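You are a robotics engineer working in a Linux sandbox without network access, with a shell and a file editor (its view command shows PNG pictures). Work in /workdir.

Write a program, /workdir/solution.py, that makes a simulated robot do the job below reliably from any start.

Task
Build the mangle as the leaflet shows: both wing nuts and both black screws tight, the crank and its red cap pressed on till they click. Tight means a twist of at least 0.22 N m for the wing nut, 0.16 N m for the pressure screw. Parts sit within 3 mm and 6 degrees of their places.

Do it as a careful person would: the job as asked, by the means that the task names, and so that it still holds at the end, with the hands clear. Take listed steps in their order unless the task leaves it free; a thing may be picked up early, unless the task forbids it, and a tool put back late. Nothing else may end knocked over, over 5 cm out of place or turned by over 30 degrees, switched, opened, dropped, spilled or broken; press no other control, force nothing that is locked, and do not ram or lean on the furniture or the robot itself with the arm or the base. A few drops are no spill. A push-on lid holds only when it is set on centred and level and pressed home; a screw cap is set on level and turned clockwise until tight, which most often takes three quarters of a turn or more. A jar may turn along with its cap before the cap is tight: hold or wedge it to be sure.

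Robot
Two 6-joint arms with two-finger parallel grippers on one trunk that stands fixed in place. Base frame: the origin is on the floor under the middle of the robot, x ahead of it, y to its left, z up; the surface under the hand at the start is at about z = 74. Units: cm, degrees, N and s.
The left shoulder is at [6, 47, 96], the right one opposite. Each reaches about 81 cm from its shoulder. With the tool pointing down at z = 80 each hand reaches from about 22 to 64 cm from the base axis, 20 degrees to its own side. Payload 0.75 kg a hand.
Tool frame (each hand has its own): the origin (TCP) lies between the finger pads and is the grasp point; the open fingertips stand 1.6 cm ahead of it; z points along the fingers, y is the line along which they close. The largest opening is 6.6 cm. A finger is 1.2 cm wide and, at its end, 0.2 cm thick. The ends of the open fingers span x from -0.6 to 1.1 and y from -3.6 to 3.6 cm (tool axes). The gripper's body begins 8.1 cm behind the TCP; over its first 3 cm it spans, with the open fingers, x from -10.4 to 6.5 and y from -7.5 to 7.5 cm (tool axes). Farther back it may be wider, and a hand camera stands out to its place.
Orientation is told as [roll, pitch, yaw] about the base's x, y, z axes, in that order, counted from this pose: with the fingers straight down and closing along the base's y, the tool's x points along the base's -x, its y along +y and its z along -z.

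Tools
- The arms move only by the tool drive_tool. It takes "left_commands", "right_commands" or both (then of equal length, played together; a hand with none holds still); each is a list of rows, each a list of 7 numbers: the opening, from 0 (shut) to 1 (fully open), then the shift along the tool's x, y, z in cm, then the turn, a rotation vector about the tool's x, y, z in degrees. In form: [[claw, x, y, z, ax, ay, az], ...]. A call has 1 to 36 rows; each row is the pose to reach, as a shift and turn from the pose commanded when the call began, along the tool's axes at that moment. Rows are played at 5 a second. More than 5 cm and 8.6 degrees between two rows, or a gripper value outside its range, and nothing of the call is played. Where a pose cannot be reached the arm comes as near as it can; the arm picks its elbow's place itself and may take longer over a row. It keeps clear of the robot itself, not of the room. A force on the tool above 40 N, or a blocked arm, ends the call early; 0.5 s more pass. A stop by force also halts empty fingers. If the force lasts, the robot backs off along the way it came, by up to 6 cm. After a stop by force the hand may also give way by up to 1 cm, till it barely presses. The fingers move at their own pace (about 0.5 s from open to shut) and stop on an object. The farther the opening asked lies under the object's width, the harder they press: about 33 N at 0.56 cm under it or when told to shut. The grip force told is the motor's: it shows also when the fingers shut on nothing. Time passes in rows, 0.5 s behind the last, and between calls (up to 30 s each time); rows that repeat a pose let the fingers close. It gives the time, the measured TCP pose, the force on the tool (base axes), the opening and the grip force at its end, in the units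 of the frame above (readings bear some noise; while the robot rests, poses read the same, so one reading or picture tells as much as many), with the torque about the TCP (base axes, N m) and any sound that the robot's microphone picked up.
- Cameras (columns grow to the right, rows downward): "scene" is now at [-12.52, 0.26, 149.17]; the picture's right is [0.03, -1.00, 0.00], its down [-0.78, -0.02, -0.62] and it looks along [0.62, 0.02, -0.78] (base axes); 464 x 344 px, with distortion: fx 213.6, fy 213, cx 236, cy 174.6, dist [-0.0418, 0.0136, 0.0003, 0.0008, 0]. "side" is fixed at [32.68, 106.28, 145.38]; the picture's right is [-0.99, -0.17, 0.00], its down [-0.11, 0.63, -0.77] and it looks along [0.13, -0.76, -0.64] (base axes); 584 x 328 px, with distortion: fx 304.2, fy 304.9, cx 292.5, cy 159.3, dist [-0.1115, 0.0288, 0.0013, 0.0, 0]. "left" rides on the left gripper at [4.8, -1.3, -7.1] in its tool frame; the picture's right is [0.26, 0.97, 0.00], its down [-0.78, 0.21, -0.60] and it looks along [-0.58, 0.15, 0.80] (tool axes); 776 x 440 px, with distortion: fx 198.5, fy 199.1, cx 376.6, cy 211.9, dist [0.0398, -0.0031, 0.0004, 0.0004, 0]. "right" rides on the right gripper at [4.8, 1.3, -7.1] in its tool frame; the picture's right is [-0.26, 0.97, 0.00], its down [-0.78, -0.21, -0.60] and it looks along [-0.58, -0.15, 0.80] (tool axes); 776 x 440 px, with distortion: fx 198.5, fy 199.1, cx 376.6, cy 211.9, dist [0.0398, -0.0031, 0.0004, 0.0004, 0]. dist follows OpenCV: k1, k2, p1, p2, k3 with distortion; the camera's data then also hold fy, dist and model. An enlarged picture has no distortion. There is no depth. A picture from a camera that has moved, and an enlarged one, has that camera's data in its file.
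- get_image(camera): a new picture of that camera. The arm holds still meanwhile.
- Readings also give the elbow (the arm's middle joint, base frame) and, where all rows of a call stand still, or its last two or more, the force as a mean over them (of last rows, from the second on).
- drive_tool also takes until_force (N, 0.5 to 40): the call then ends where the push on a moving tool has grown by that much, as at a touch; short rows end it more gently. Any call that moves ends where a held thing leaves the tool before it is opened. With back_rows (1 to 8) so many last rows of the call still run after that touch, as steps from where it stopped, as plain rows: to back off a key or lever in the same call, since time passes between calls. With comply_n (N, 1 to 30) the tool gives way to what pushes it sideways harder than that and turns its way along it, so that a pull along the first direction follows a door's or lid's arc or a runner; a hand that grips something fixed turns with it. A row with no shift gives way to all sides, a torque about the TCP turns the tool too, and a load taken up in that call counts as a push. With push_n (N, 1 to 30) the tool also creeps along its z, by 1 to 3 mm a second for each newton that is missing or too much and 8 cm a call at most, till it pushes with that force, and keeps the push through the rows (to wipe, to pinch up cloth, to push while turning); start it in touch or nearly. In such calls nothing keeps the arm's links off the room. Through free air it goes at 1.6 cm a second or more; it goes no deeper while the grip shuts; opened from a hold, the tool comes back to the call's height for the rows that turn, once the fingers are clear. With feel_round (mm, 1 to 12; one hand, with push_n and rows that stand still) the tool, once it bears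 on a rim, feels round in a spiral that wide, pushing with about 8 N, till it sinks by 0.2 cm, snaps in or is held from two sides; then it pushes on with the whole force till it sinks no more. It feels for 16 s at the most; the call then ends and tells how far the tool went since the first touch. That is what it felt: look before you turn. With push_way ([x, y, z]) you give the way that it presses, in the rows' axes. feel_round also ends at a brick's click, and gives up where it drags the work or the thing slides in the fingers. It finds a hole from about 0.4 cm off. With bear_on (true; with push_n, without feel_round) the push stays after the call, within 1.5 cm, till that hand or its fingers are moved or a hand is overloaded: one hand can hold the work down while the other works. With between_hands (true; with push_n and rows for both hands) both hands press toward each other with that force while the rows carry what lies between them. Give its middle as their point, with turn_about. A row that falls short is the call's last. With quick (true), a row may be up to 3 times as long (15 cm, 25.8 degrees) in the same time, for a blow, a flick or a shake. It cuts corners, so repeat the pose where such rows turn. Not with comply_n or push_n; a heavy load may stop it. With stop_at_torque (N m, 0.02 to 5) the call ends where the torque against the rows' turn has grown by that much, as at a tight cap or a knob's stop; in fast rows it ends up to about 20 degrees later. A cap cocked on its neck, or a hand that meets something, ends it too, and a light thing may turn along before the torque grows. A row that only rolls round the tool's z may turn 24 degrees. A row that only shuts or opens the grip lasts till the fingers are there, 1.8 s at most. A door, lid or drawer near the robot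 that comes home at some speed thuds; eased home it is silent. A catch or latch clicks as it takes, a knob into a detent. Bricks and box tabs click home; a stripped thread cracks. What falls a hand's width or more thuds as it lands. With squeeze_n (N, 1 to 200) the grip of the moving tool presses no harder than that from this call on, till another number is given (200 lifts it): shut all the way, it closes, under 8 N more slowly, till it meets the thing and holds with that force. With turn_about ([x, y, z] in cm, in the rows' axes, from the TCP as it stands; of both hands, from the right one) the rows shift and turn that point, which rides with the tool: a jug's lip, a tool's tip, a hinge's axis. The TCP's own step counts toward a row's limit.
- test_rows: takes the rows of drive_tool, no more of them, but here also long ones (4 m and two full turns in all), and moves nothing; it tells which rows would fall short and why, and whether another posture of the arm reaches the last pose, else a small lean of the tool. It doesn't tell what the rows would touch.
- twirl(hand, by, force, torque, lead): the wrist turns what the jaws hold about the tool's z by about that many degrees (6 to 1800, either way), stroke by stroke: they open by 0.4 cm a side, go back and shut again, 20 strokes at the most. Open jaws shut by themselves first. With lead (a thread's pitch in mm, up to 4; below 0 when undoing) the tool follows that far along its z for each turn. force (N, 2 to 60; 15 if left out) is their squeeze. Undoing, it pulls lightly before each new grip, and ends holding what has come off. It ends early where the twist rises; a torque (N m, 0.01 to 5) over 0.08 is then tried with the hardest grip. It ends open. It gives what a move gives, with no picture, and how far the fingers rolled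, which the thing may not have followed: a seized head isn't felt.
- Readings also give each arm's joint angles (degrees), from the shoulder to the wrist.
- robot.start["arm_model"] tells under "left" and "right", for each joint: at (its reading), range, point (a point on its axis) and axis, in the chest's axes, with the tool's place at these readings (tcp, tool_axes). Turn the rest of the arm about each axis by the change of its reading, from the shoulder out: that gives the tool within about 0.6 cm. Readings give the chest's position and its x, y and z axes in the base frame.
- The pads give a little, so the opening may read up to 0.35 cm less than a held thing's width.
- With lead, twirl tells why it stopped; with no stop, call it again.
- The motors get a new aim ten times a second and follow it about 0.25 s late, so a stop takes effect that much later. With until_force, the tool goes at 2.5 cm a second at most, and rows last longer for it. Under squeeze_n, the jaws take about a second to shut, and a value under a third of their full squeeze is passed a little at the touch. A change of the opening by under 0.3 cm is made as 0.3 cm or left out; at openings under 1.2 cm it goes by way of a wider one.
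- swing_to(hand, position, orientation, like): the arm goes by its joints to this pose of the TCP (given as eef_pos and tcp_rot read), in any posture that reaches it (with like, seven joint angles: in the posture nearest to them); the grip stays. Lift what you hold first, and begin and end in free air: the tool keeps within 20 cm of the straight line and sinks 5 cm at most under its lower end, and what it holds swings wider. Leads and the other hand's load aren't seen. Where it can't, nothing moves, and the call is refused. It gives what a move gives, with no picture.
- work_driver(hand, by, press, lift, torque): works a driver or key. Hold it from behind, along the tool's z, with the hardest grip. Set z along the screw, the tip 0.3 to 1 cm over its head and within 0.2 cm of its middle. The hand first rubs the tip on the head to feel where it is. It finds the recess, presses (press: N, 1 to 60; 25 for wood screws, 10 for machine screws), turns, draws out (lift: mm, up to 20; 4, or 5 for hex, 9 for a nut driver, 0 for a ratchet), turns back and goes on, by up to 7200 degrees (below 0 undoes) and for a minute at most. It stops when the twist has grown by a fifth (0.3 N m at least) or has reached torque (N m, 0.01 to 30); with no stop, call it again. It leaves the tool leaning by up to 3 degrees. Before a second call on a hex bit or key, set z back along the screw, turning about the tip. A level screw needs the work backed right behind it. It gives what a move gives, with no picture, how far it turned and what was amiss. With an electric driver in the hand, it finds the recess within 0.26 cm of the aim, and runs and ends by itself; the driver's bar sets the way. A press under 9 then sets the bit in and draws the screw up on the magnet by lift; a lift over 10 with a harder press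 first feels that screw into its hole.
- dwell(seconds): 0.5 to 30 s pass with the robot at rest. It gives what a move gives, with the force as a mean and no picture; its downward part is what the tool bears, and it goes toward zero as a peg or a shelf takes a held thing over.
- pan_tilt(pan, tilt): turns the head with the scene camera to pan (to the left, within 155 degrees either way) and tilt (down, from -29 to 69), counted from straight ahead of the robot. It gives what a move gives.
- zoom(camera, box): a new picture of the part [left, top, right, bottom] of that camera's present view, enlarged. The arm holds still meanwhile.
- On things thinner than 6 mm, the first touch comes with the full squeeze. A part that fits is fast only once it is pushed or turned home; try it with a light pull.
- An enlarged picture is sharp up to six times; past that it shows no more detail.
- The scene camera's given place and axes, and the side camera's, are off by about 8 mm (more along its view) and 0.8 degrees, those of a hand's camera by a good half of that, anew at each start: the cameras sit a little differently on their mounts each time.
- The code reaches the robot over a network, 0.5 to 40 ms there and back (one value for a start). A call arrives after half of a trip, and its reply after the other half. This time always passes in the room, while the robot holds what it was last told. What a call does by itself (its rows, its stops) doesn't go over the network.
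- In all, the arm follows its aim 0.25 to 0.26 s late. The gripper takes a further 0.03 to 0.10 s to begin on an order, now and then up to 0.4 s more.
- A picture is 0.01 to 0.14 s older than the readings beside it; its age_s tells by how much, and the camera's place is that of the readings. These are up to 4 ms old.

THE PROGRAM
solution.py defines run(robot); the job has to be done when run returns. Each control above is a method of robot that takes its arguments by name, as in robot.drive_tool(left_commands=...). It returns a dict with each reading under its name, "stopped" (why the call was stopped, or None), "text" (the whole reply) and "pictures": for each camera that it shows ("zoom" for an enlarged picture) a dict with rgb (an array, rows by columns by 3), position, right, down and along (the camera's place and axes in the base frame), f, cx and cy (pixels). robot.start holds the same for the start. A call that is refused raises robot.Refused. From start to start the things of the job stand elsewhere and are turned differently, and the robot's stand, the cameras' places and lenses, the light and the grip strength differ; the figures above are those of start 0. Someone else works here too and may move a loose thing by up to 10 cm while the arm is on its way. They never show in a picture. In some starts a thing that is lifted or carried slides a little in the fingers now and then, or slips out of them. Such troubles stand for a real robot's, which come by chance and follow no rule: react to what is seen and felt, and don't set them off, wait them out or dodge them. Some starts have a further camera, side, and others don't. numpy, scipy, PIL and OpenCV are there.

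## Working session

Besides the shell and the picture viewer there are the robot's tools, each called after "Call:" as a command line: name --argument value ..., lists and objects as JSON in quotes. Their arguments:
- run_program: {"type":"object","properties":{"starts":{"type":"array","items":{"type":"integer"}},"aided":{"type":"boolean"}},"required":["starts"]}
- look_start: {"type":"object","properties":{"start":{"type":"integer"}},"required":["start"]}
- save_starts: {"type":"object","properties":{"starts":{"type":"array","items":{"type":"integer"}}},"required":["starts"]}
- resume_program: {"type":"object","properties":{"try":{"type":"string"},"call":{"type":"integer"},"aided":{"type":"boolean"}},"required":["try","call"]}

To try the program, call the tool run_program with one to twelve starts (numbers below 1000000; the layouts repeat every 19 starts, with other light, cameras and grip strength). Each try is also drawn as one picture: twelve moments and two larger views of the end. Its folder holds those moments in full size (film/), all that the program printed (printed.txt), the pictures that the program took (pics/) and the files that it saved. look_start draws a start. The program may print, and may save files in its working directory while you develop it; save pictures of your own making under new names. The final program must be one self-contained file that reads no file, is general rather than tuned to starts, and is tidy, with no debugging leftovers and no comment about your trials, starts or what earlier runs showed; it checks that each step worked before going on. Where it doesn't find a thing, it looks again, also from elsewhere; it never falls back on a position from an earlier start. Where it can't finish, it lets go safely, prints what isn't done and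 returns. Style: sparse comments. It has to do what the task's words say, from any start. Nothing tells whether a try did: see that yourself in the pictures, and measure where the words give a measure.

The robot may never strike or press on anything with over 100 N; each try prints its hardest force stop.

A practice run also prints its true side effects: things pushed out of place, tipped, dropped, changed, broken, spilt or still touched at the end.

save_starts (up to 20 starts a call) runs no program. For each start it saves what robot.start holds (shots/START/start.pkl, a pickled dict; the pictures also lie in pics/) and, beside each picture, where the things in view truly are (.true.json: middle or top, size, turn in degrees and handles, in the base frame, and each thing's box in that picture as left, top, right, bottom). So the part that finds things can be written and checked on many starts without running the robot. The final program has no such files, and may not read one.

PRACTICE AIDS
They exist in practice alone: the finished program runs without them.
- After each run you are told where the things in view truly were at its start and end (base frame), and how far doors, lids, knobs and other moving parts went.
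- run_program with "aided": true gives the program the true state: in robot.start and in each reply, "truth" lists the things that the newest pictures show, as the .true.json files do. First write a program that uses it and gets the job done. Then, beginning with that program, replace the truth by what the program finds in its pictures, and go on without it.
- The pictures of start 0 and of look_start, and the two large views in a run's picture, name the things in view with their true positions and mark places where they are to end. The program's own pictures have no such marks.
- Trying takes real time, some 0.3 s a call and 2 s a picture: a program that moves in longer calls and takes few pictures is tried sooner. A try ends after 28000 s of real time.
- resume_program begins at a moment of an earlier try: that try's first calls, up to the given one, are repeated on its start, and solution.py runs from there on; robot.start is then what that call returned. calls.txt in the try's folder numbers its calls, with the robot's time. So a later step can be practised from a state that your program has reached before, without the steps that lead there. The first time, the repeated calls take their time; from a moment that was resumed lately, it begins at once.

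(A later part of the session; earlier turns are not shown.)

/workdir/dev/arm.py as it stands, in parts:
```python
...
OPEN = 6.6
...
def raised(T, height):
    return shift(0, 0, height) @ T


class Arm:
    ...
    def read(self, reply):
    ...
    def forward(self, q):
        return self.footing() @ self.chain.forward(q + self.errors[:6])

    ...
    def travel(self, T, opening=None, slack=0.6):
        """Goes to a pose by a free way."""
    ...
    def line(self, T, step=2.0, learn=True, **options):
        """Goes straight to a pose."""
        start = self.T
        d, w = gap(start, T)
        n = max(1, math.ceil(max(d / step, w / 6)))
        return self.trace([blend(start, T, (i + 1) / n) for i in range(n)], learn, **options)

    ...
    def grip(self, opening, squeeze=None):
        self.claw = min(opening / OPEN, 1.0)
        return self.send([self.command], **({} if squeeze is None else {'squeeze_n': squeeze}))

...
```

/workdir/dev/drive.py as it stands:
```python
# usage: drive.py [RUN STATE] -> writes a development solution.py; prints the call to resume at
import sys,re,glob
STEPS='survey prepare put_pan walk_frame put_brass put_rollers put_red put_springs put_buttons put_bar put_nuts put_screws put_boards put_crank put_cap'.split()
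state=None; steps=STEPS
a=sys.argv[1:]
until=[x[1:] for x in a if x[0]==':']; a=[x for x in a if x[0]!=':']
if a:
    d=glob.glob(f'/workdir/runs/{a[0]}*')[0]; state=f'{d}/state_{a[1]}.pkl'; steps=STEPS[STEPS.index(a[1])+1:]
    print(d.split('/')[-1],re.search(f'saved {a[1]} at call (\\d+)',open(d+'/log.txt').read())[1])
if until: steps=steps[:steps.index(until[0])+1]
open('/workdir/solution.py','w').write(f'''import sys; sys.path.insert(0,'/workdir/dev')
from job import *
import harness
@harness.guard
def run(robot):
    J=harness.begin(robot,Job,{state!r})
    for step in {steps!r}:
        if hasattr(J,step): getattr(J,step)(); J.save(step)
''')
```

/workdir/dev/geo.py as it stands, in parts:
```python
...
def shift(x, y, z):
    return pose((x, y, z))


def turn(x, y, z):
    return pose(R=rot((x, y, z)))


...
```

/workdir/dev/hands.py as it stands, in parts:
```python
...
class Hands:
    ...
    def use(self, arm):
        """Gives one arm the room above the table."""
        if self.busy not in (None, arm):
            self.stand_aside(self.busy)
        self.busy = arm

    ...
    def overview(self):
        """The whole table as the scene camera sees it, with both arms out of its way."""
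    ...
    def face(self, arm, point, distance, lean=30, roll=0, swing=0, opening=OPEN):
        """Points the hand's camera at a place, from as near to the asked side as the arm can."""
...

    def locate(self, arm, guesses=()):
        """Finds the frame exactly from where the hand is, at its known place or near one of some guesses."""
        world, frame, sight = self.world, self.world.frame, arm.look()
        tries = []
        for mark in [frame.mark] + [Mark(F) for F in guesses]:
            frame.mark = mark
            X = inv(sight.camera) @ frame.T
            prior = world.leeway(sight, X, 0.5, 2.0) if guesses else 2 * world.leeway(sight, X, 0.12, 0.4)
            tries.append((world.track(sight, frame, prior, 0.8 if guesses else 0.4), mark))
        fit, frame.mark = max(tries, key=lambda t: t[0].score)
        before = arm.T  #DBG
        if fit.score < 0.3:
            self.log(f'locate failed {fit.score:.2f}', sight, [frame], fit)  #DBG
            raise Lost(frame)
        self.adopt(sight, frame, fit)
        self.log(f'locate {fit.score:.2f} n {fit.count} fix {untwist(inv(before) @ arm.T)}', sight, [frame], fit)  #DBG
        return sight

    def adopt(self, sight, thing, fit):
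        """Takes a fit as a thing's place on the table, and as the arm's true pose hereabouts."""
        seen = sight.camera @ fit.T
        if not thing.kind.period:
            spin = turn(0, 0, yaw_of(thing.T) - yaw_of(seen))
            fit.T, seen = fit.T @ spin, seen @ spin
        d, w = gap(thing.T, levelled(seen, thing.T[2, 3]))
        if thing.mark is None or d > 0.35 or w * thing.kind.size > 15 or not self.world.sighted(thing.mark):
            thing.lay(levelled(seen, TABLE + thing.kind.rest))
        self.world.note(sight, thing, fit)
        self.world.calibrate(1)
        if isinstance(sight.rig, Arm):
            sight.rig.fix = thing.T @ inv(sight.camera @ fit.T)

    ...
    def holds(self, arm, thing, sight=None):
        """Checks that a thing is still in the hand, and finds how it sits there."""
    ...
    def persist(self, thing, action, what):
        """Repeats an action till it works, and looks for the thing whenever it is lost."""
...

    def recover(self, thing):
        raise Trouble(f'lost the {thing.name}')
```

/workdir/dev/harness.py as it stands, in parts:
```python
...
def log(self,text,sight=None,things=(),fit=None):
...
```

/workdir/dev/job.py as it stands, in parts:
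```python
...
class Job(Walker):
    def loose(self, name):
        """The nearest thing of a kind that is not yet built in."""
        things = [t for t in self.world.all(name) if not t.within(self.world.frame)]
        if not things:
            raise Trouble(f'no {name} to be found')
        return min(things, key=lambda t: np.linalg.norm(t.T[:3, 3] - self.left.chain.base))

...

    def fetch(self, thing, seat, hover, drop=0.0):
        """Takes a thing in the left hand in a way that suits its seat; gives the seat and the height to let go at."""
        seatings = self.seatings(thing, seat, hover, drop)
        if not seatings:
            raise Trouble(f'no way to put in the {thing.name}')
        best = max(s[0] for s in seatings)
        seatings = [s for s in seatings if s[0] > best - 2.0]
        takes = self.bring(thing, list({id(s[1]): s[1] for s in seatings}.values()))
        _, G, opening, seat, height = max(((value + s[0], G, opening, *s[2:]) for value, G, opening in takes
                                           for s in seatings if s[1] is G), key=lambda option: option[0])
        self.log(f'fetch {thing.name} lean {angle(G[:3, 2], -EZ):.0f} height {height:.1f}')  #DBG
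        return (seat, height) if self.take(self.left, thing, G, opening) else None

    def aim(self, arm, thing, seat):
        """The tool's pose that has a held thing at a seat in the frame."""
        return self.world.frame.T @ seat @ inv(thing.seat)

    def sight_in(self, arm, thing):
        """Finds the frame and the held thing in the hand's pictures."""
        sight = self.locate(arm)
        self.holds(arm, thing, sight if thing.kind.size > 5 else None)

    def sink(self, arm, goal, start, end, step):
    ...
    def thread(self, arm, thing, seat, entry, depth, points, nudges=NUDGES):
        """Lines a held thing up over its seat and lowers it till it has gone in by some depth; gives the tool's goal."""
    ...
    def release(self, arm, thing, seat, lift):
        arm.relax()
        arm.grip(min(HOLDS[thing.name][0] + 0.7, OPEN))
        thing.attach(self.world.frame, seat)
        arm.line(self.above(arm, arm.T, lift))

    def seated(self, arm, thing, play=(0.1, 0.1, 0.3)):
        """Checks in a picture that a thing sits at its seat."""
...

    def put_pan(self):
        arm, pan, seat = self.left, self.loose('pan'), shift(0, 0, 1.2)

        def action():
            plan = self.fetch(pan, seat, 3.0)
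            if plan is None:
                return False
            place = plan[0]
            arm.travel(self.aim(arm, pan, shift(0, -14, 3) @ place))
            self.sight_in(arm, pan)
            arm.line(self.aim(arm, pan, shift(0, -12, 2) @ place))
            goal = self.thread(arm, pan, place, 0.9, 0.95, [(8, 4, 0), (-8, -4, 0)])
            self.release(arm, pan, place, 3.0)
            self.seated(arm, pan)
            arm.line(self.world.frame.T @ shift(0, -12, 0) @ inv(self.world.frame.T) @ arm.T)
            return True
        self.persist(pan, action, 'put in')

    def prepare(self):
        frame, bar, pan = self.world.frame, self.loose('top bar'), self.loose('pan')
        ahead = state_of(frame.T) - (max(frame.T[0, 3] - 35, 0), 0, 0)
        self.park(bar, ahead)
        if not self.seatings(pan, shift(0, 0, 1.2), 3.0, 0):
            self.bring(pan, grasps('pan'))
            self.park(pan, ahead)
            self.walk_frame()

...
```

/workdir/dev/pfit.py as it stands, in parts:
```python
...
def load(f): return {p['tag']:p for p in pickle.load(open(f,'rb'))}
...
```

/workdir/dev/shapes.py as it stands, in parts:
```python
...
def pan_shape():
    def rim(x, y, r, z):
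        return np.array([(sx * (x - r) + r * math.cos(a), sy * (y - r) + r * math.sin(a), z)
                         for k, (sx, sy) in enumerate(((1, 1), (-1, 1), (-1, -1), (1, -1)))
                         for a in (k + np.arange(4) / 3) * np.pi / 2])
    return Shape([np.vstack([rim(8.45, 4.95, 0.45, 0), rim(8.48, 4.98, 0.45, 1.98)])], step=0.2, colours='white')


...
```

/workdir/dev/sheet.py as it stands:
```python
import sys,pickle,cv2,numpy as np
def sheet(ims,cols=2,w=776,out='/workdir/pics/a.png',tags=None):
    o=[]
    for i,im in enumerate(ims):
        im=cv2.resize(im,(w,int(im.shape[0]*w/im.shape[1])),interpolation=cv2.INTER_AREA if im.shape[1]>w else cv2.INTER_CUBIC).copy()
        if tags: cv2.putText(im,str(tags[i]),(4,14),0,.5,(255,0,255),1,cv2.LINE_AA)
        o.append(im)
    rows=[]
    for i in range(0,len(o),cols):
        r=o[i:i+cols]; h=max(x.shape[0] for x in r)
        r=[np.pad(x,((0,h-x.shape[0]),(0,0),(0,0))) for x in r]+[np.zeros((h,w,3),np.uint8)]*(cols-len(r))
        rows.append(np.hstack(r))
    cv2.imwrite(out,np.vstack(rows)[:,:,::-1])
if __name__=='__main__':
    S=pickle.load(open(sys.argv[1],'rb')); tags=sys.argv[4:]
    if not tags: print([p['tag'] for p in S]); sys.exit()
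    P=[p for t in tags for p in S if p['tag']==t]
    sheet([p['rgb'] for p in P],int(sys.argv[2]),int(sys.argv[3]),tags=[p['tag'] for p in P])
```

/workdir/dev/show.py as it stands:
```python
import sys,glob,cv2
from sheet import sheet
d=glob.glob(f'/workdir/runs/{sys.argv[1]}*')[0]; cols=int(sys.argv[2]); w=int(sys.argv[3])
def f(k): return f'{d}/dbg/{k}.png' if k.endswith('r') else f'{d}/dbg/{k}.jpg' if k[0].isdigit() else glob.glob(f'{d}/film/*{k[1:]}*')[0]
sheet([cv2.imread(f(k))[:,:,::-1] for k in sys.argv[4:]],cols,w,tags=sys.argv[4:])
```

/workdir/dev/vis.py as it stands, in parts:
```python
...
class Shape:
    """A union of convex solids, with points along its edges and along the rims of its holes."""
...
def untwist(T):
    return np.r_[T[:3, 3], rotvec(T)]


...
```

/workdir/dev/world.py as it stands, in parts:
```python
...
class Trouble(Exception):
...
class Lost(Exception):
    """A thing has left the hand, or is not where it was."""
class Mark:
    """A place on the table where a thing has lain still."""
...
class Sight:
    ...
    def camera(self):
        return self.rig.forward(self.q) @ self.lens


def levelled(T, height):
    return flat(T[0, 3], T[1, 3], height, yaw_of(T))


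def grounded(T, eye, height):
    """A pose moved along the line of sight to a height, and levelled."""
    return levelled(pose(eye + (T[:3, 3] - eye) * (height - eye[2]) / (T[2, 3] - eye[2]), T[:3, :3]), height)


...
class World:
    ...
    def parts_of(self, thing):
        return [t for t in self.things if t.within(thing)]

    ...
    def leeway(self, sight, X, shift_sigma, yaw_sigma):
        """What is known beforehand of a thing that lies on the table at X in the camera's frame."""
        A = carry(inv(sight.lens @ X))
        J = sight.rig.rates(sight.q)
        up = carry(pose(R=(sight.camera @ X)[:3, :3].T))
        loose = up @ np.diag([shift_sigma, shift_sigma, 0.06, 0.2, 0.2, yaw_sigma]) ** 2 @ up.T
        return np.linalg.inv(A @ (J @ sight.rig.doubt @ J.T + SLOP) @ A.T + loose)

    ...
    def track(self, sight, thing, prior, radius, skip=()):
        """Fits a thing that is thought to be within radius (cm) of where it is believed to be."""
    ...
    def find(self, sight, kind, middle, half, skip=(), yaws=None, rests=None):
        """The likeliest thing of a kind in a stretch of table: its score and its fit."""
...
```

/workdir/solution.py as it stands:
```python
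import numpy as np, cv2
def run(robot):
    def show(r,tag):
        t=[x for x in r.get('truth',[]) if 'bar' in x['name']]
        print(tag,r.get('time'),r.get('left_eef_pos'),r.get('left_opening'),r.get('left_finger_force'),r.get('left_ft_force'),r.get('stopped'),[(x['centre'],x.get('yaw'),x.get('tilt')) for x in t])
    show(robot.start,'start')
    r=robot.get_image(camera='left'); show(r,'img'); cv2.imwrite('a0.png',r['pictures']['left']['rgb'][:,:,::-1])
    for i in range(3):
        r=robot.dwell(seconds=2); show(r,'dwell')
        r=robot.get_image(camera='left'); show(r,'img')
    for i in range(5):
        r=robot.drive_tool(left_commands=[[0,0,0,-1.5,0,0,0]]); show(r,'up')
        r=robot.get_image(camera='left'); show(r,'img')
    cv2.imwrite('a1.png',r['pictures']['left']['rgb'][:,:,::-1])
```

```bash
cd /workdir/dev; python - <<'E'
import re
s=open('shapes.py').read()
s=s.replace("""    return Shape([np.vstack([rim(8.45, 4.95, 0.45, 0), rim(8.48, 4.98, 0.45, 1.98)])], step=0.2, colours='white')""",
"""    return Shape([np.vstack([rim(8.45, 4.95, 0.45, 0), rim(8.48, 4.98, 0.45, 1.98)])], [rim(8.23, 4.73, 0.25, 1.981)],
                 step=0.2, colours='white')""")
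open('shapes.py','w').write(s)

s=open('hands.py').read()
old=s[s.index("    def locate(self, arm, guesses=()):"):s.index("    def adopt(self, sight, thing, fit):")]
new='''    def locate(self, arm, guesses=()):
        """Finds the frame exactly from where the hand is, at its known place or near one of some guesses."""
        world, frame, sight = self.world, self.world.frame, arm.look()
        tries = []
        for mark in [frame.mark] + [Mark(F) for F in guesses]:
            frame.mark = mark
            X = inv(sight.camera) @ frame.T
            prior = world.leeway(sight, X, 0.5, 2.0) if guesses else 2 * world.leeway(sight, X, 0.12, 0.4)
            tries.append((world.track(sight, frame, prior, 0.8 if guesses else 0.4), mark))
        fit, frame.mark = max(tries, key=lambda t: t[0].score)
        before = arm.T  #DBG
        if fit.score > 0.45 and fit.count > 300:
            self.adopt(sight, frame, fit)
        elif guesses or fit.score < 0.3 and fit.count > 300:
            self.log(f'locate failed {fit.score:.2f} n {fit.count}', sight, [frame], fit)  #DBG
            raise Lost(frame)
        else:
            self.recall(arm)
        self.log(f'locate {fit.score:.2f} n {fit.count} fix {untwist(inv(before) @ arm.T)}', sight, [frame], fit)  #DBG
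        return sight

    def recall(self, arm):
        """Takes the arm's true pose from its sighting of the frame in the most similar posture."""
        frame = self.world.frame
        known = [(q, X) for rig, q, X, _, _, mark in self.world.sightings if rig is arm and mark is frame.mark]
        q, X = min(known, key=lambda k: np.abs(k[0] - arm.q).max(), default=(arm.q + 99, None))
        if np.abs(q - arm.q).max() < 25:
            arm.fix = frame.T @ inv(arm.forward(q) @ X)

'''
s=s.replace(old,new)
old=s[s.index("    def recover(self, thing):"):]
new='''    def recover(self, thing):
        """Looks for a thing that has left the hand or its place: nearby, then all over the table."""
        world, arm = self.world, self.busy or self.left
        own = world.parts_of(thing) if thing.name != 'frame' else [thing]
        thing.lay(levelled(thing.T, TABLE + thing.kind.rest))
        place = thing.T[:3, 3]
        self.log(f'recover {thing.name} near {place}')  #DBG
        if arm.opening < OPEN - 0.5:
            arm.grip(min(arm.opening + 1.0, OPEN))
        for look in range(5):
            if look == 2:
                sight, half = self.overview(), (26, 72)
            else:
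                arm = min((self.left, self.right), key=lambda a: np.linalg.norm(place - a.chain.base) - 15 * (a is arm))
                self.face(arm, place, 18 + thing.kind.size + 3 * look, 15, (0, 90, 0, -90, 45)[look])
                sight, half = arm.look(), 14
            score, fit = world.find(sight, thing.kind, np.array([48.0, 22.0]) if look == 2 else place, half, own)
            self.log(f'search {thing.name} {score:.2f}', sight, [thing], fit)  #DBG
            if score > 0.45:
                T = grounded(sight.camera @ fit.T, sight.camera[:3, 3], TABLE + thing.kind.rest)
                thing.lay(T @ turn(0, 0, 180) if thing.name == 'frame' and T[0, 1] < 0 else T)
                return
        raise Trouble(f'lost the {thing.name}')
'''
s=s.replace(old,new)
open('hands.py','w').write(s)

s=open('job.py').read()
old=s[s.index("    def put_pan(self):"):s.index("    def prepare(self):")]
new='''    def put_pan(self):
        arm, pan, seat = self.left, self.loose('pan'), shift(0, 0, 1.2)

        def action():
            plan = self.fetch(pan, seat, 3.0, rehearse=True)
            if plan is None:
                return False
            place = plan[0]
            arm.travel(self.aim(arm, pan, shift(0, -14, 3) @ place))
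            self.sight_in(arm, pan)
            arm.line(self.aim(arm, pan, shift(0, -12, 2) @ place))
            goal = self.thread(arm, pan, place, 0.9, 0.95, [(8, 4, 0), (-8, -4, 0)])
            self.release(arm, pan, place, 3.0)
            self.seated(arm, pan)
            arm.line(self.world.frame.T @ shift(0, -12, 0) @ inv(self.world.frame.T) @ arm.T)
            return True
        self.persist(pan, action, 'put in')

'''
s=s.replace(old,new)
s=s.replace("def fetch(self, thing, seat, hover, drop=0.0):","def fetch(self, thing, seat, hover, drop=0.0, rehearse=False):")
s=s.replace("""        return (seat, height) if self.take""","""        if rehearse:
            self.use(self.left)
            self.left.travel(raised(self.world.frame.T @ seat @ G, hover), 4.0)
            self.locate(self.left)
        return (seat, height) if self.take""")
s=s.replace("""        sight = self.locate(arm)
        self.holds(arm, thing, sight if thing.kind.size > 5 else None)
""","""        sight = self.recall(arm) if thing.name == 'pan' else self.locate(arm)
        self.holds(arm, thing, sight if thing.kind.size > 5 else None)
""")
open('job.py','w').write(s)
E
python drive.py :put_brass; cat /workdir/solution.py
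```

```text
import sys; sys.path.insert(0,'/workdir/dev')
from job import *
import harness
@harness.guard
def run(robot):
    J=harness.begin(robot,Job,None)
    for step in ['survey', 'prepare', 'put_pan', 'walk_frame', 'put_brass']:
        if hasattr(J,step): getattr(J,step)(); J.save(step)
```

Call:
run_program --starts '[0,15]'

```text
start 0: the program ran to its end; ended at 206 s after 144 calls; force stops 0; side effects: none; picture: runs/022_start0/film.png
truly, at the start (base frame, cm): mangle frame middle [55.0, 18.3, 83.8], turned -76.0 degrees; drip pan middle [63.8, -14.0, 75.0], turned -63.0 degrees; drive roller middle [44.7, 38.4, 76.8], turned -92.0 degrees; pressure roller middle [43.5, 46.1, 76.8], turned -92.0 degrees; top bar middle [35.6, 16.8, 75.3], turned -96.0 degrees; brass bearing middle [32.2, 0.1, 75.1], turned -85.0 degrees; sliding bearing middle [40.4, 1.4, 75.7], turned -98.0 degrees; coil spring middle [39.9, -11.9, 75.4], turned -96.0 degrees; spring button middle [34.6, -12.5, 74.7], turned -92.0 degrees; feed board middle [62.6, 56.1, 74.5], turned 6.0 degrees; brass bearing middle [31.9, -5.5, 75.1], turned -104.0 degrees; sliding bearing middle [38.6, -5.5, 75.7], turned -114.0 degrees; coil spring middle [36.9, -17.0, 75.4], turned -90.0 degrees; spring button middle [44.0, -24.0, 74.7], turned -64.0 degrees; feed board middle [48.4, 67.7, 74.5], turned -2.0 degrees; wing nut middle [46.4, -0.5, 75.0], turned -2.0 degrees
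truly, at the end (base frame, cm): mangle frame middle [52.0, 18.9, 83.8], turned -65.0 degrees; drip pan middle [52.1, 18.8, 76.6], turned -65.0 degrees; drive roller middle [44.7, 38.4, 76.8], turned -92.0 degrees; pressure roller middle [43.5, 46.1, 76.8], turned -92.0 degrees; top bar middle [45.8, 79.5, 75.3], turned 0.0 degrees; brass bearing middle [32.2, 0.1, 75.1], turned -85.0 degrees; sliding bearing middle [30.8, 68.7, 75.7], turned 0.0 degrees; coil spring middle [39.9, -11.9, 75.4], turned -96.0 degrees; spring button middle [34.6, -12.5, 74.7], turned -92.0 degrees; feed board middle [62.6, 56.1, 74.5], turned 6.0 degrees; brass bearing middle [31.9, -5.5, 75.1], turned -104.0 degrees; sliding bearing middle [38.6, -5.5, 75.7], turned -114.0 degrees; coil spring middle [36.9, -17.0, 75.4], turned -90.0 degrees; spring button middle [44.0, -24.0, 74.7], turned -64.0 degrees; feed board middle [48.4, 67.7, 74.5], turned -2.0 degrees; wing nut middle [46.4, -0.5, 75.0], turned -2.0 degrees
e "/workdir/dev/hands.py", line 183, in locate
    raise Lost(frame)
world.Lost: <world.Thing object at 0x7f0238bb7230>

real 164

start 15: the program ran to its end; ended at 195 s after 147 calls; force stops 0; side effects: mg pan is still touched; mg frame is still touched; picture: runs/022_start15/film.png
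truly, at the start (base frame, cm): mangle frame middle [56.1, 30.5, 83.8], turned -97.0 degrees; drip pan middle [57.3, -7.7, 75.0], turned -82.0 degrees; drive roller middle [52.2, 48.6, 76.8], turned -91.0 degrees; pressure roller middle [50.9, 56.3, 76.8], turned -91.0 degrees; top bar middle [34.8, 31.5, 75.3], turned -100.0 degrees; brass bearing middle [31.7, 12.6, 75.1], turned -89.0 degrees; sliding bearing middle [39.8, 15.3, 75.7], turned -93.0 degrees; coil spring middle [38.8, 0.4, 75.4], turned -88.0 degrees; spring button middle [32.9, 2.2, 74.7], turned -116.0 degrees; feed board middle [60.2, 66.1, 74.5], turned 7.0 degrees; brass bearing middle [31.6, 7.4, 75.1], turned -69.0 degrees; sliding bearing middle [39.4, 10.5, 75.7], turned -86.0 degrees; coil spring middle [43.6, 0.7, 75.4], turned -67.0 degrees; spring button middle [34.4, -2.6, 74.7], turned -116.0 degrees; feed board middle [58.6, 79.5, 74.5], turned 2.0 degrees; wing nut middle [55.6, 7.3, 75.0], turned 5.0 degrees
truly, at the end (base frame, cm): mangle frame middle [56.1, 30.5, 83.8], turned -97.0 degrees; drip pan middle [56.3, 30.3, 77.4], turned -97.0 degrees; drive roller middle [52.2, 48.6, 76.8], turned -91.0 degrees; pressure roller middle [50.9, 56.3, 76.8], turned -91.0 degrees; top bar middle [37.6, 75.7, 75.3], turned 76.0 degrees; brass bearing middle [31.7, 12.6, 75.1], turned -89.0 degrees; sliding bearing middle [39.8, 15.3, 75.7], turned -93.0 degrees; coil spring middle [38.8, 0.4, 75.4], turned -88.0 degrees; spring button middle [32.9, 2.2, 74.7], turned -116.0 degrees; feed board middle [60.2, 66.1, 74.5], turned 7.0 degrees; brass bearing middle [31.6, 7.4, 75.1], turned -69.0 degrees; sliding bearing middle [39.4, 10.5, 75.7], turned -86.0 degrees; coil spring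 middle [43.6, 0.7, 75.4], turned -67.0 degrees; spring button middle [34.4, -2.6, 74.7], turned -116.0 degrees; feed board middle [58.6, 79.5, 74.5], turned 2.0 degrees; wing nut middle [55.6, 7.3, 75.0], turned 5.0 degrees
job.py", line 86, in thread
    raise Trouble(f'the {thing.name} does not go in')
world.Trouble: the pan does not go in

real 167
```

```bash
cd /workdir/runs; tail -n +9 022_start0/log.txt | cut -c1-170 | grep -v "^  File\|^    "; echo; tail -n +14 022_start15/log.txt | cut -c1-170| grep -v "^  File\|^    " | head -50
```

```text
[29 58s] shift top bar by left to [46. 80.] 180 lean 0
[31 64s] spot top bar 0.67 <8>
[35 68s] take top bar left miss [-0.04 -0.    0.09 -0.13 -0.05  0.39] opening 2.56 settle [0.37, 0.06]
[38 76s] holds top bar 0.70 [-0.01  0.01  0.02 -0.11 -0.48 -0.34] <9>
[43 81s] === saved prepare at call 43
[43 81s] shift pan by right to [37. 16.] 105 lean 35
[46 88s] spot pan 0.70 <10>
[54 95s] take pan right miss [-0.39  0.06 -0.09 -0.15 -0.4  -0.32] opening 0.22 settle [0.25, 0.28, 0.29, 0.28]
[57 101s] holds pan 0.62 [ 0.08  0.02  0.18  0.26  1.56 -0.53] <11>
[62 106s] fetch pan lean 15 height 0.0
[65 115s] locate 0.62 n 935 fix [ 0.28  0.11  0.29  0.19 -0.06  0.21] <12>
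[67 120s] spot pan 0.71 <13>
[74 127s] take pan left miss [-0.01  0.03 -0.03  0.08  0.23 -0.11] opening 0.22 settle [0.46, 0.12, 0.09, 0.09]
[77 129s] holds pan 0.63 [ 0.02 -0.02  0.09  0.07 -0.36 -0.39] <14>
[80 133s] holds pan 0.64 [ 0.03  0.01 -0.    0.19 -0.09 -0.  ] <15>
[84 136s]   settle [0.23, 0.23, 0.2, 0.23, 0.22]
[85 137s]   sink 0.85 miss [ 0.11 -0.12 -0.02] 0.1 fz 0.1
[86 138s]   sink 0.55 miss [ 0.05 -0.05  0.15] 0.1 fz 1.5
[87 140s]   sink 0.25 miss [-0.01  0.03  0.11] 0.1 fz 2.6
[88 141s]   sink -0.05 miss [-0.03  0.06  0.36] 0.1 fz 7.9
[90 142s] holds pan 0.63 [ 0.05 -0.   -0.01  0.03 -2.19  0.21] <16>
[94 145s]   settle [0.32, 0.23, 0.14, 0.08, 0.18]
[95 146s]   sink 0.85 miss [-0.13 -0.07 -0.12] 0.6 fz 0.5
[96 147s]   sink 0.55 miss [0.03 0.12 0.12] 0.4 fz 0.4
[97 148s]   sink 0.25 miss [0.03 0.12 0.2 ] 0.4 fz 3.4
[98 149s]   sink -0.05 miss [-0.03  0.09  0.35] 0.3 fz 7.4
[100 150s] holds pan 0.65 [-0.01 -0.   -0.02 -0.06 -1.95 -0.07] <17>
[104 153s]   settle [0.39, 0.21, 0.07, 0.08, 0.04]
[105 154s]   sink 0.85 miss [-0.03 -0.02 -0.02] 0.5 fz 0.0
[106 155s]   sink 0.55 miss [-0.07  0.01 -0.03] 0.2 fz -0.4
[107 156s]   sink 0.25 miss [-0.06  0.11  0.05] 0.2 fz 0.7
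[108 157s]   sink -0.05 miss [-0.07  0.05  0.08] 0.2 fz 6.3
[112 160s] locate 0.49 n 307 fix [-0.23 -0.11 -0.15 -0.23  0.12 -0.31] <18>
[113 160s] seated pan 0.64 n 272 off [-0.04 -0.09  0.09] [ 1.16 -0.08  0.25] <19>
[114 162s] === saved put_pan at call 114
[114 162s] shift red bearing by left to [31. 69.] 180 lean 0
[116 166s] spot red bearing 0.73 <20>
[122 172s] take red bearing left miss [-0.13 -0.1  -0.06  0.18 -0.1  -0.39] opening 2.26 settle [0.13, 0.19, 0.19, 0.2]
[125 180s] holds red bearing 0.62 [ 0.    0.    0.03 -0.22  0.74 -0.3 ] <21>
[130 185s] walk [ 55.29  17.78 -76.31] reach -9.8 goal [ 41.    20.78 -85.  ] 3.1
[133 195s] locate 0.53 n 1170 fix [-0.04 -0.01  0.06  0.   -0.25  0.13] <22>
[137 199s] tow grip 1.4 to [ 49.42  18.44 -64.33]
[138 201s] towed [ 1.02  1.66  0.97  1.03 -0.95 -0.63] f [17.3 -2.2 -4.6] 1.42
[139 202s] towed [ 0.78  0.44  1.11  1.39 -1.54 -0.08] f [21.5 -7.3 -3.3] 1.4
[144 206s] locate failed 0.42 n 1034 <23>
Traceback (most recent call last):
world.Lost: <world.Thing object at 0x7f0238bb7230>

[44 83s] shift pan by left to [37. 28.] 90 lean 45
[46 91s] spot pan 0.66 <10>
[52 96s] take pan left miss [-0.01 -0.04  0.06 -0.22  0.07  0.43] opening 0.21 settle [0.38, 0.13, 0.1, 0.05]
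[55 103s] holds pan 0.46 [-0.12  0.    0.04 -0.09  0.55 -0.29] <11>
[60 108s] fetch pan lean 15 height 0.0
[62 114s] locate 0.53 n 778 fix [ 0.27  0.    0.15 -0.15 -0.03  0.08] <12>
[64 119s] spot pan 0.69 <13>
[69 124s] take pan left miss [-0.03 -0.02 -0.03  0.27  0.16 -0.36] opening 0.21 settle [0.42, 0.16, 0.04]
[72 127s] holds pan 0.64 [-0.07 -0.   -0.03  0.03 -0.15  0.32] <14>
[75 131s] holds pan 0.65 [ 0.14  0.01 -0.03  0.   -0.03 -0.06] <15>
[79 134s]   settle [0.18, 0.3, 0.47, 0.27, 0.31]
[80 136s]   sink 0.85 miss [ 0.08 -0.04 -0.25] 0.2 fz 1.9
[81 136s]   sink 0.55 miss [ 0.08 -0.02  0.03] 0.2 fz 1.5
[82 138s]   sink 0.25 miss [0.07 0.07 0.23] 0.4 fz 11.9
[83 139s]   sink -0.05 miss [0.07 0.1  0.54] 0.3 fz 7.2
[85 140s] holds pan 0.62 [ 0.09  0.   -0.04 -0.13 -2.12  0.09] <16>
[89 143s]   settle [0.37, 0.14, 0.08, 0.21, 0.16]
[90 144s]   sink 0.85 miss [-0.02 -0.03 -0.  ] 0.3 fz 2.4
[91 145s]   sink 0.55 miss [0.05 0.11 0.24] 0.3 fz 1.7
[92 146s]   sink 0.25 miss [0.05 0.12 0.53] 0.4 fz 7.0
[94 147s] holds pan 0.62 [ 0.05  0.   -0.04 -0.04 -0.38 -0.35] <17>
[98 150s]   settle [0.16, 0.09, 0.15, 0.13, 0.07]
[99 151s]   sink 0.85 miss [-0.05 -0.06  0.05] 0.1 fz 2.5
[100 152s]   sink 0.55 miss [-0.05  0.1   0.3 ] 0.3 fz 1.6
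[101 154s]   sink 0.25 miss [-0.03  0.19  0.6 ] 0.2 fz 4.8
[103 154s] holds pan 0.63 [ 0.11 -0.01 -0.01 -0.01 -0.23 -0.02] <18>
[107 157s]   settle [0.35, 0.16, 0.14, 0.37, 0.26]
[108 158s]   sink 0.85 miss [ 0.07 -0.12 -0.04] 0.5 fz 1.0
[109 159s]   sink 0.55 miss [ 0.08 -0.01  0.25] 0.2 fz 6.0
[110 161s]   sink 0.25 miss [0.05 0.01 0.27] 0.2 fz 4.6
[111 162s]   sink -0.05 miss [0.04 0.04 0.56] 0.2 fz 11.4
[113 163s] holds pan 0.64 [ 0.05  0.01 -0.05 -0.15 -2.28 -0.04] <19>
[117 166s]   settle [0.42, 0.1, 0.08, 0.19, 0.17]
[118 167s]   sink 0.85 miss [-0.07 -0.2  -0.16] 0.5 fz 2.5
[119 168s]   sink 0.55 miss [-0.07 -0.01  0.14] 0.3 fz 1.2
[120 169s]   sink 0.25 miss [-0.06 -0.05  0.31] 0.3 fz 4.8
[121 170s]   sink -0.05 miss [-0.06 -0.03  0.6 ] 0.2 fz 8.4
[123 171s] holds pan 0.64 [ 0.08 -0.01  0.09 -0.66 -2.47  0.05] <20>
[127 174s]   settle [0.66, 0.48, 0.43, 0.43, 0.38]
[128 176s]   sink 0.85 miss [-0.41  0.02  0.23] 0.3 fz 4.7
[129 177s]   sink 0.55 miss [-0.48  0.14  0.2 ] 0.4 fz 4.2
[130 178s]   sink 0.25 miss [-0.53  0.13  0.33] 0.5 fz 3.8
[131 180s]   sink -0.05 miss [-0.56  0.22  0.59] 0.5 fz 5.5
[133 181s] holds pan 0.52 [ 0.    0.01 -0.12  0.63 -0.1   0.21] <21>
[137 184s]   settle [0.57, 0.69, 0.66, 0.65, 0.66]
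[138 186s]   sink 0.85 miss [-0.69  0.15  0.31] 0.6 fz 7.8
[139 188s]   sink 0.55 miss [-0.73  0.3   0.54] 0.7 fz 5.4
[141 188s] holds pan 0.63 [-0.02 -0.    0.01 -0.07  0.01 -0.12] <22>
[145 192s]   settle [0.38, 0.34, 0.38, 0.26, 0.29]
[146 193s]   sink 0.85 miss [-0.18  0.14  0.36] 0.3 fz 3.6
```

```bash
cd /workdir/dev; python show.py 022_start0 2 776 12 12r 18 19r 22 23; cat > ../solution.py <<'E'
import numpy as np, cv2
def run(robot):
    for c in ('left','scene'):
        r=robot.get_image(camera=c)
        print([(x['name'],x['centre'],x.get('yaw'),x.get('tilt'),x['foot_top_z']) for x in r['truth'] if 'pan' in x['name'] or 'frame' in x['name']])
E
```

```text
(no output)
```

View /workdir/pics/a.png

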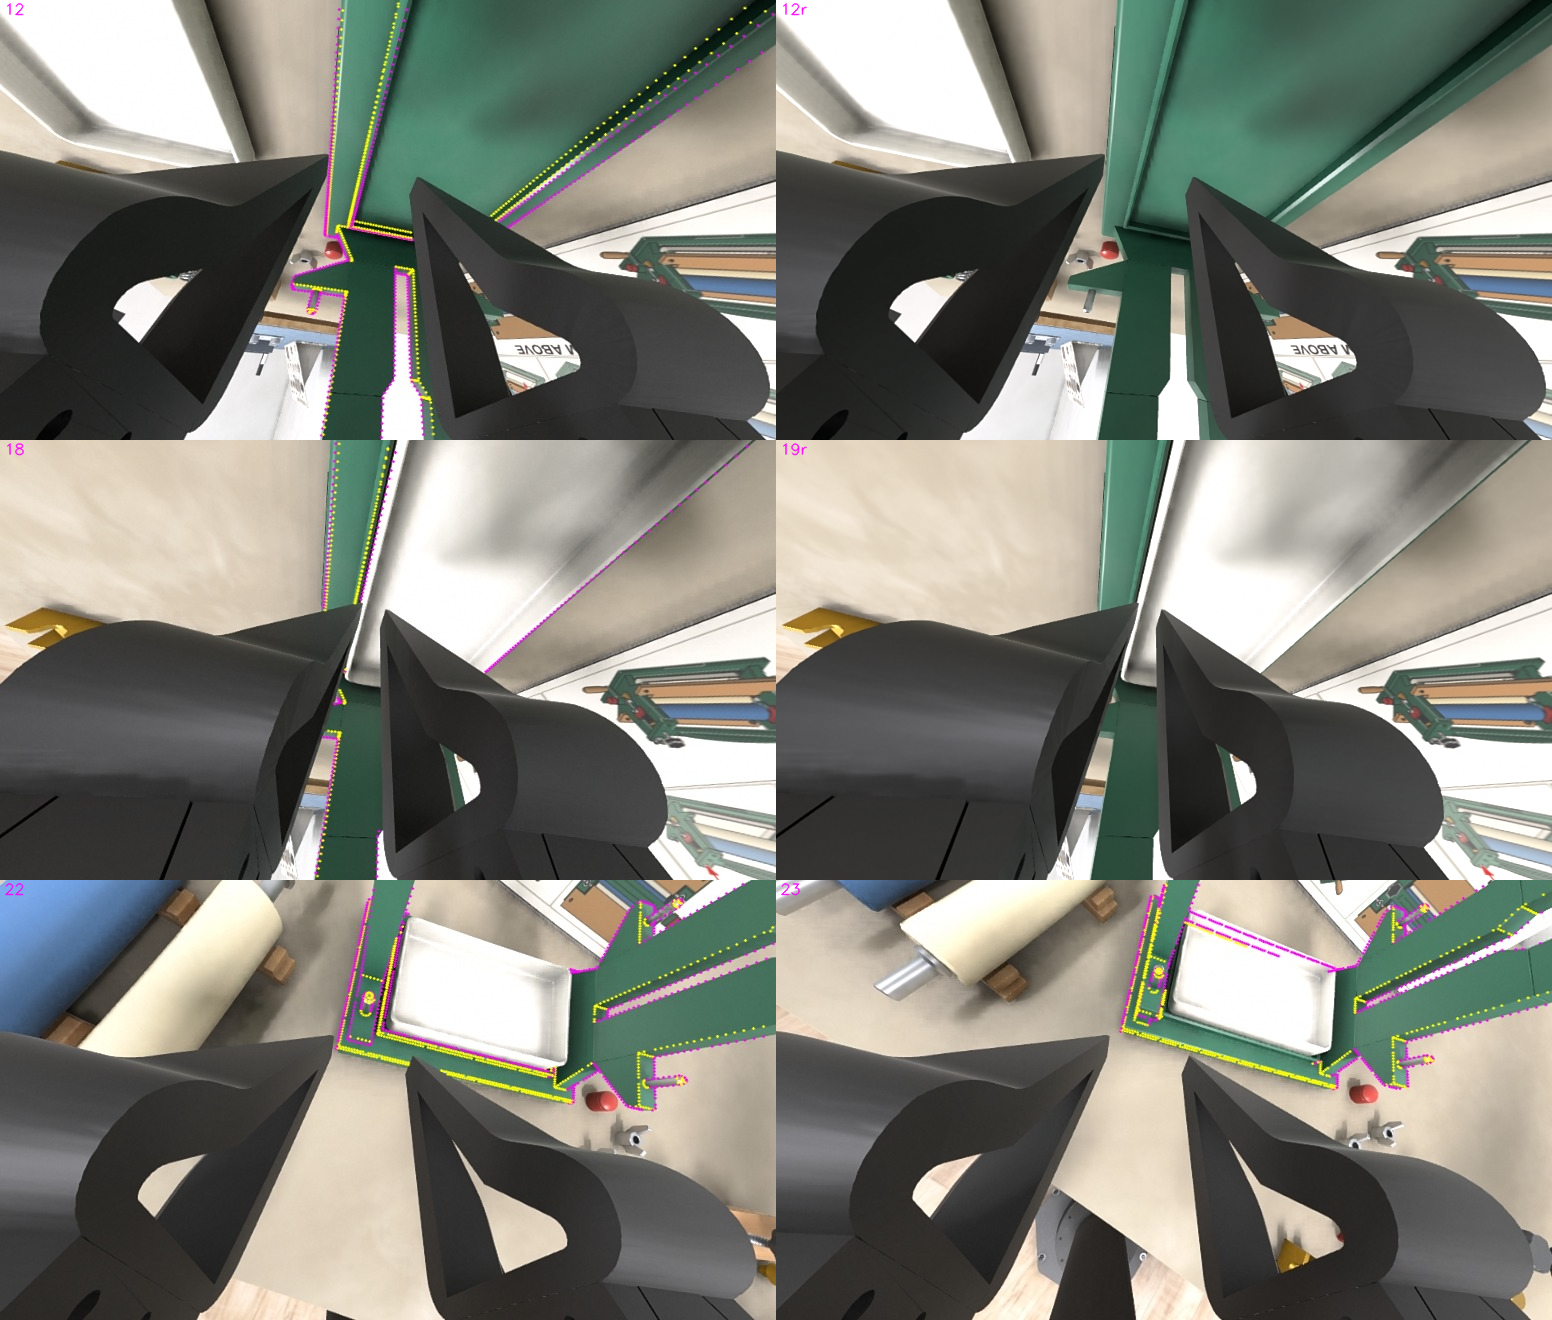

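Call:
resume_program --try "022_start0" --call 114 --aided true

```text
start 0: the program ran to its end; ended at 162 s after 2 calls; force stops 0; side effects: none; picture: runs/023_start0/film.png
truly, at the start (base frame, cm): mangle frame middle [55.0, 18.3, 83.8], turned -76.0 degrees; drip pan middle [63.8, -14.0, 75.0], turned -63.0 degrees; drive roller middle [44.7, 38.4, 76.8], turned -92.0 degrees; pressure roller middle [43.5, 46.1, 76.8], turned -92.0 degrees; top bar middle [35.6, 16.8, 75.3], turned -96.0 degrees; brass bearing middle [32.2, 0.1, 75.1], turned -85.0 degrees; sliding bearing middle [40.4, 1.4, 75.7], turned -98.0 degrees; coil spring middle [39.9, -11.9, 75.4], turned -96.0 degrees; spring button middle [34.6, -12.5, 74.7], turned -92.0 degrees; feed board middle [62.6, 56.1, 74.5], turned 6.0 degrees; brass bearing middle [31.9, -5.5, 75.1], turned -104.0 degrees; sliding bearing middle [38.6, -5.5, 75.7], turned -114.0 degrees; coil spring middle [36.9, -17.0, 75.4], turned -90.0 degrees; spring button middle [44.0, -24.0, 74.7], turned -64.0 degrees; feed board middle [48.4, 67.7, 74.5], turned -2.0 degrees; wing nut middle [46.4, -0.5, 75.0], turned -2.0 degrees
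truly, at the end (base frame, cm): mangle frame middle [55.0, 18.3, 83.8], turned -76.0 degrees; drip pan middle [55.0, 18.2, 76.6], turned -76.0 degrees; drive roller middle [44.7, 38.4, 76.8], turned -92.0 degrees; pressure roller middle [43.5, 46.1, 76.8], turned -92.0 degrees; top bar middle [45.8, 79.5, 75.3], turned 0.0 degrees; brass bearing middle [32.2, 0.1, 75.1], turned -85.0 degrees; sliding bearing middle [40.4, 1.4, 75.7], turned -98.0 degrees; coil spring middle [39.9, -11.9, 75.4], turned -96.0 degrees; spring button middle [34.6, -12.5, 74.7], turned -92.0 degrees; feed board middle [62.6, 56.1, 74.5], turned 6.0 degrees; brass bearing middle [31.9, -5.5, 75.1], turned -104.0 degrees; sliding bearing middle [38.6, -5.5, 75.7], turned -114.0 degrees; coil spring middle [36.9, -17.0, 75.4], turned -90.0 degrees; spring button middle [44.0, -24.0, 74.7], turned -64.0 degrees; feed board middle [48.4, 67.7, 74.5], turned -2.0 degrees; wing nut middle [46.4, -0.5, 75.0], turned -2.0 degrees
[('mangle frame', [55.0, 18.3, 83.8], -76.0, 0, [74.0, 93.6]), ('drip pan', [55.0, 18.2, 76.6], -76.0, 0, [75.6, 77.6])]
[('mangle frame', [55.0, 18.3, 83.8], -76.0, 0, [74.0, 93.6]), ('drip pan', [55.0, 18.2, 76.6], -76.0, 0, [75.6, 77.6])]
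```

```bash
cd /workdir/dev; cat pfit.py; cat sheet.py; python - <<'E'
import pickle
s=pickle.load(open('/workdir/runs/008_start3/shots.pkl','rb'))
print(type(s), list(s.keys()) if isinstance(s,dict) else len(s))
E
ls ../pics | head -50
```

```text
# multi-view fitting of model dimensions (development only)
import pickle,sys; sys.path.insert(0,'/workdir/dev')
from shapes import *
from sheet import sheet
np.set_printoptions(precision=2,suppress=True,linewidth=200)
def load(f): return {p['tag']:p for p in pickle.load(open(f,'rb'))}
def draw(view,items,crop=True,scale=1.0,pad=20):
    im=cv2.resize(view.rgb,None,fx=scale,fy=scale,interpolation=cv2.INTER_CUBIC); allp=[]
    for k,(shape,T,others) in enumerate(items):
        i,uv,n,rim=view.outline(shape,T,others); allp.append(uv)
        for p,r in zip((uv+.5)*scale-.5,rim): cv2.circle(im,(int(p[0]*16),int(p[1]*16)),12,(255,0,255) if r else (255,255,0),-1,cv2.LINE_AA,4)
    if crop and len(allp[0]):
        a=allp[0]*scale; c=(a.min(0)+a.max(0))/2; h=(a.max(0)-a.min(0))/2+pad
        if crop=='sq': h[:]=h.max()
        im=im[max(0,int(c[1]-h[1])):int(c[1]+h[1]),max(0,int(c[0]-h[0])):int(c[0]+h[0])]
    return im
def verts(b):
    return np.vstack(list(b[0])+list(b[1]))
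def pfit(build,P,views,Ts,others=None,step=.2,fixed=(),reaches=(8,5,3,3),prior=(3,3,3,8,8,8),psig=.5):
    P=dict(P); keys=[k for k in P if k not in fixed]; Ts=[T.copy() for T in Ts]; A=[T.copy() for T in Ts]; K=len(keys); P0=dict(P)
    others=others or [()]*len(views)
    for reach in reaches:
        b=build(**P); sh=mk(b,step); V0=verts(b)
        dV=np.array([(verts(build(**{**P,k:P[k]+.01}))-V0)/.01 for k in keys])
        a,bb,t=sh.links; dP=(1-t)*dV[:,a]+t*dV[:,bb]
        data=[]
        for v,T,o in zip(views,Ts,others):
            i,uv,n,rim=v.outline(sh,T,o,3000); off,wt=peaks(v.profiles(uv,n,reach+2)); data.append((i,uv,n,off,wt*v.suits(uv,n,off,sh.colour[i],rim)))
        x=np.zeros(K)
        for sigma in np.geomspace(reach/2,max(.8,reach/5),6):
            N=K+6*len(views); H=np.zeros((N,N)); g=np.zeros(N); sc=[]
            H[:K,:K]+=np.eye(K)/psig**2; g[:K]-=np.array([P[k]-P0[k] for k in keys]+x)/psig**2
            for m,(v,(i,uv,n,off,wt)) in enumerate(zip(views,data)):
                pts=sh.points[i]+np.tensordot(x,dP[:,i],1)
                now=((v.project(apply(Ts[m],pts))-uv)*n).sum(1); tg,firm=pull(off,wt,now,sigma)
                Jp=pixel_rates(v,Ts[m],pts,n); J=np.c_[(dP[:,i]*Jp[None,:,:3]).sum(2).T,Jp]
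                idx=np.r_[np.arange(K),K+6*m+np.arange(6)]
                H[np.ix_(idx,idx)]+=J.T@(J*firm[:,None]); g[idx]+=J.T@(firm*(tg-now))
                pr=spread(*prior); H[np.ix_(idx[K:],idx[K:])]+=pr; g[idx[K:]]-=pr@untwist(inv(A[m])@Ts[m]); sc.append(firm.mean())
            d=np.linalg.solve(H,g); x+=d[:K]
            for m in range(len(views)): Ts[m]=Ts[m]@twist(d[K+6*m:][:6])
        for k,dx in zip(keys,x): P[k]+=dx
    sd=np.sqrt(np.diag(np.linalg.inv(H))[:K])
    print(', '.join(f'{k}={P[k]:.2f}'+('?' if s>.03 else '') for k,s in zip(keys,sd)),' firm',np.array(sc))
    b=build(**P)
    return P,Ts,mk(b,step)
def frame_b(bx=12.2,by=7,bz=1.2,xo=11.1,xi=9.9,py=4.6,su=1.5,sl=.8,zt=16.5,zc1=12.7,zc0=12,zs=4.5,zb=7,zb2=6.3,yb=8.6,rx=9,ry=5.5,rz=1.8,rt=.3,ys=3.1,zp=17.5,yp=6.8,zq=8.6,yf=6.5,rs=.38,rp=.36,rq=.3,zz=19.6,ch=.2,cp=.15,cq=.15,ct=.15,cb=.15):
    wx=(xo+xi)/2
    half=[slab(xi,xo,[(sl,zs),(py,zs),(py,zc1),(su,zc1),(sl,zc0)]),np.vstack([box(xi,xo,su,py,zc1,zt-ct),box(xi+ct,xo-ct,su+ct,py-ct,zt-ct,zt)[1::2]]),slab(xi,xo,[(py,zs),(yb,zb2),(yb,zb),(py,zb)]),
          lathe([(zb,rq),(zq-cq,rq),(zq,rq-.14)],wx,yp,12)]
    wall=mirrored(half,1)+[slab(xi,xo,[(-yf,bz),(yf,bz),(py,zs),(-py,zs)]),box(rx-rt,rx,-ry+rt,ry-rt,bz,rz)]
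    s=mirrored(wall,0)+mirrored([box(-rx,rx,ry-rt,ry,bz,rz)],1)+[np.vstack([box(-bx,bx,-by,by,cb,bz-cb),box(cb-bx,bx-cb,cb-by,by-cb,0,bz)])]
    for k in (1,-1): s+=[lathe([(zt,rs),(zz-ch,rs),(zz,rs-.16)],k*wx,k*ys,12),lathe([(zt,rp),(zp-cp,rp),(zp,rp-.14)],k*wx,-k*ys,12)]
    return s,[]
def defaults(f):
    import inspect
    return {k:float(v.default) for k,v in inspect.signature(f).parameters.items()}
def mounts(S):
    out={}
    for side in ('left','right'):
        p=[p for p in S.values() if p['cam']==side and 'dist' in p and p['open']>6][0]; v=View(p)
        out[side]=find_mount(v,inv(v.told)@p['T'],p['open']).T
    return out
def occl(p,M): return fingers(M[p['cam']],p['open']) if p['cam'] in M else []
def locate(v,sh,T0,o=(),rad=.12,sig=(2,2,2,4,4,4),reaches=(24,12,6)):
    return max([refine(v,sh,T,spread(*sig),o,reaches=reaches) for sc,T in slide(v,sh,T0,v.f[0]*rad,o,keep=4)],key=lambda f:f.score)

def mk(b,step): return Shape(b[0],b[1],step,**(b[2] if len(b)>2 else {}))
def table_tint(v,cam=None):
    cam=v.told if cam is None else cam
    uv=np.mgrid[0:v.w:4,0:v.h:4].reshape(2,-1).T; d=v.rays(uv)@cam[:3,:3].T; P=cam[:3,3]+d*((74-cam[2,3])/d[:,2:])
    ok=(d[:,2]<0)&(P[:,0]>27)&(P[:,0]<62)&(P[:,1]>-30)&(P[:,1]<70); c=v.chroma[uv[ok,1],uv[ok,0]]; l=v.light[uv[ok,1],uv[ok,0]]
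    return np.median(c[l>np.median(l)],0)
import sys,pickle,cv2,numpy as np
def sheet(ims,cols=2,w=776,out='/workdir/pics/a.png',tags=None):
    o=[]
    for i,im in enumerate(ims):
        im=cv2.resize(im,(w,int(im.shape[0]*w/im.shape[1])),interpolation=cv2.INTER_AREA if im.shape[1]>w else cv2.INTER_CUBIC).copy()
        if tags: cv2.putText(im,str(tags[i]),(4,14),0,.5,(255,0,255),1,cv2.LINE_AA)
        o.append(im)
    rows=[]
    for i in range(0,len(o),cols):
        r=o[i:i+cols]; h=max(x.shape[0] for x in r)
        r=[np.pad(x,((0,h-x.shape[0]),(0,0),(0,0))) for x in r]+[np.zeros((h,w,3),np.uint8)]*(cols-len(r))
        rows.append(np.hstack(r))
    cv2.imwrite(out,np.vstack(rows)[:,:,::-1])
if __name__=='__main__':
    S=pickle.load(open(sys.argv[1],'rb')); tags=sys.argv[4:]
    if not tags: print([p['tag'] for p in S]); sys.exit()
    P=[p for t in tags for p in S if p['tag']==t]
    sheet([p['rgb'] for p in P],int(sys.argv[2]),int(sys.argv[3]),tags=[p['tag'] for p in P])
<class 'list'> 46
a.png
b.png
l1.png
l2.png
l3.png
lay.png
mos.png
mos_s.png
```

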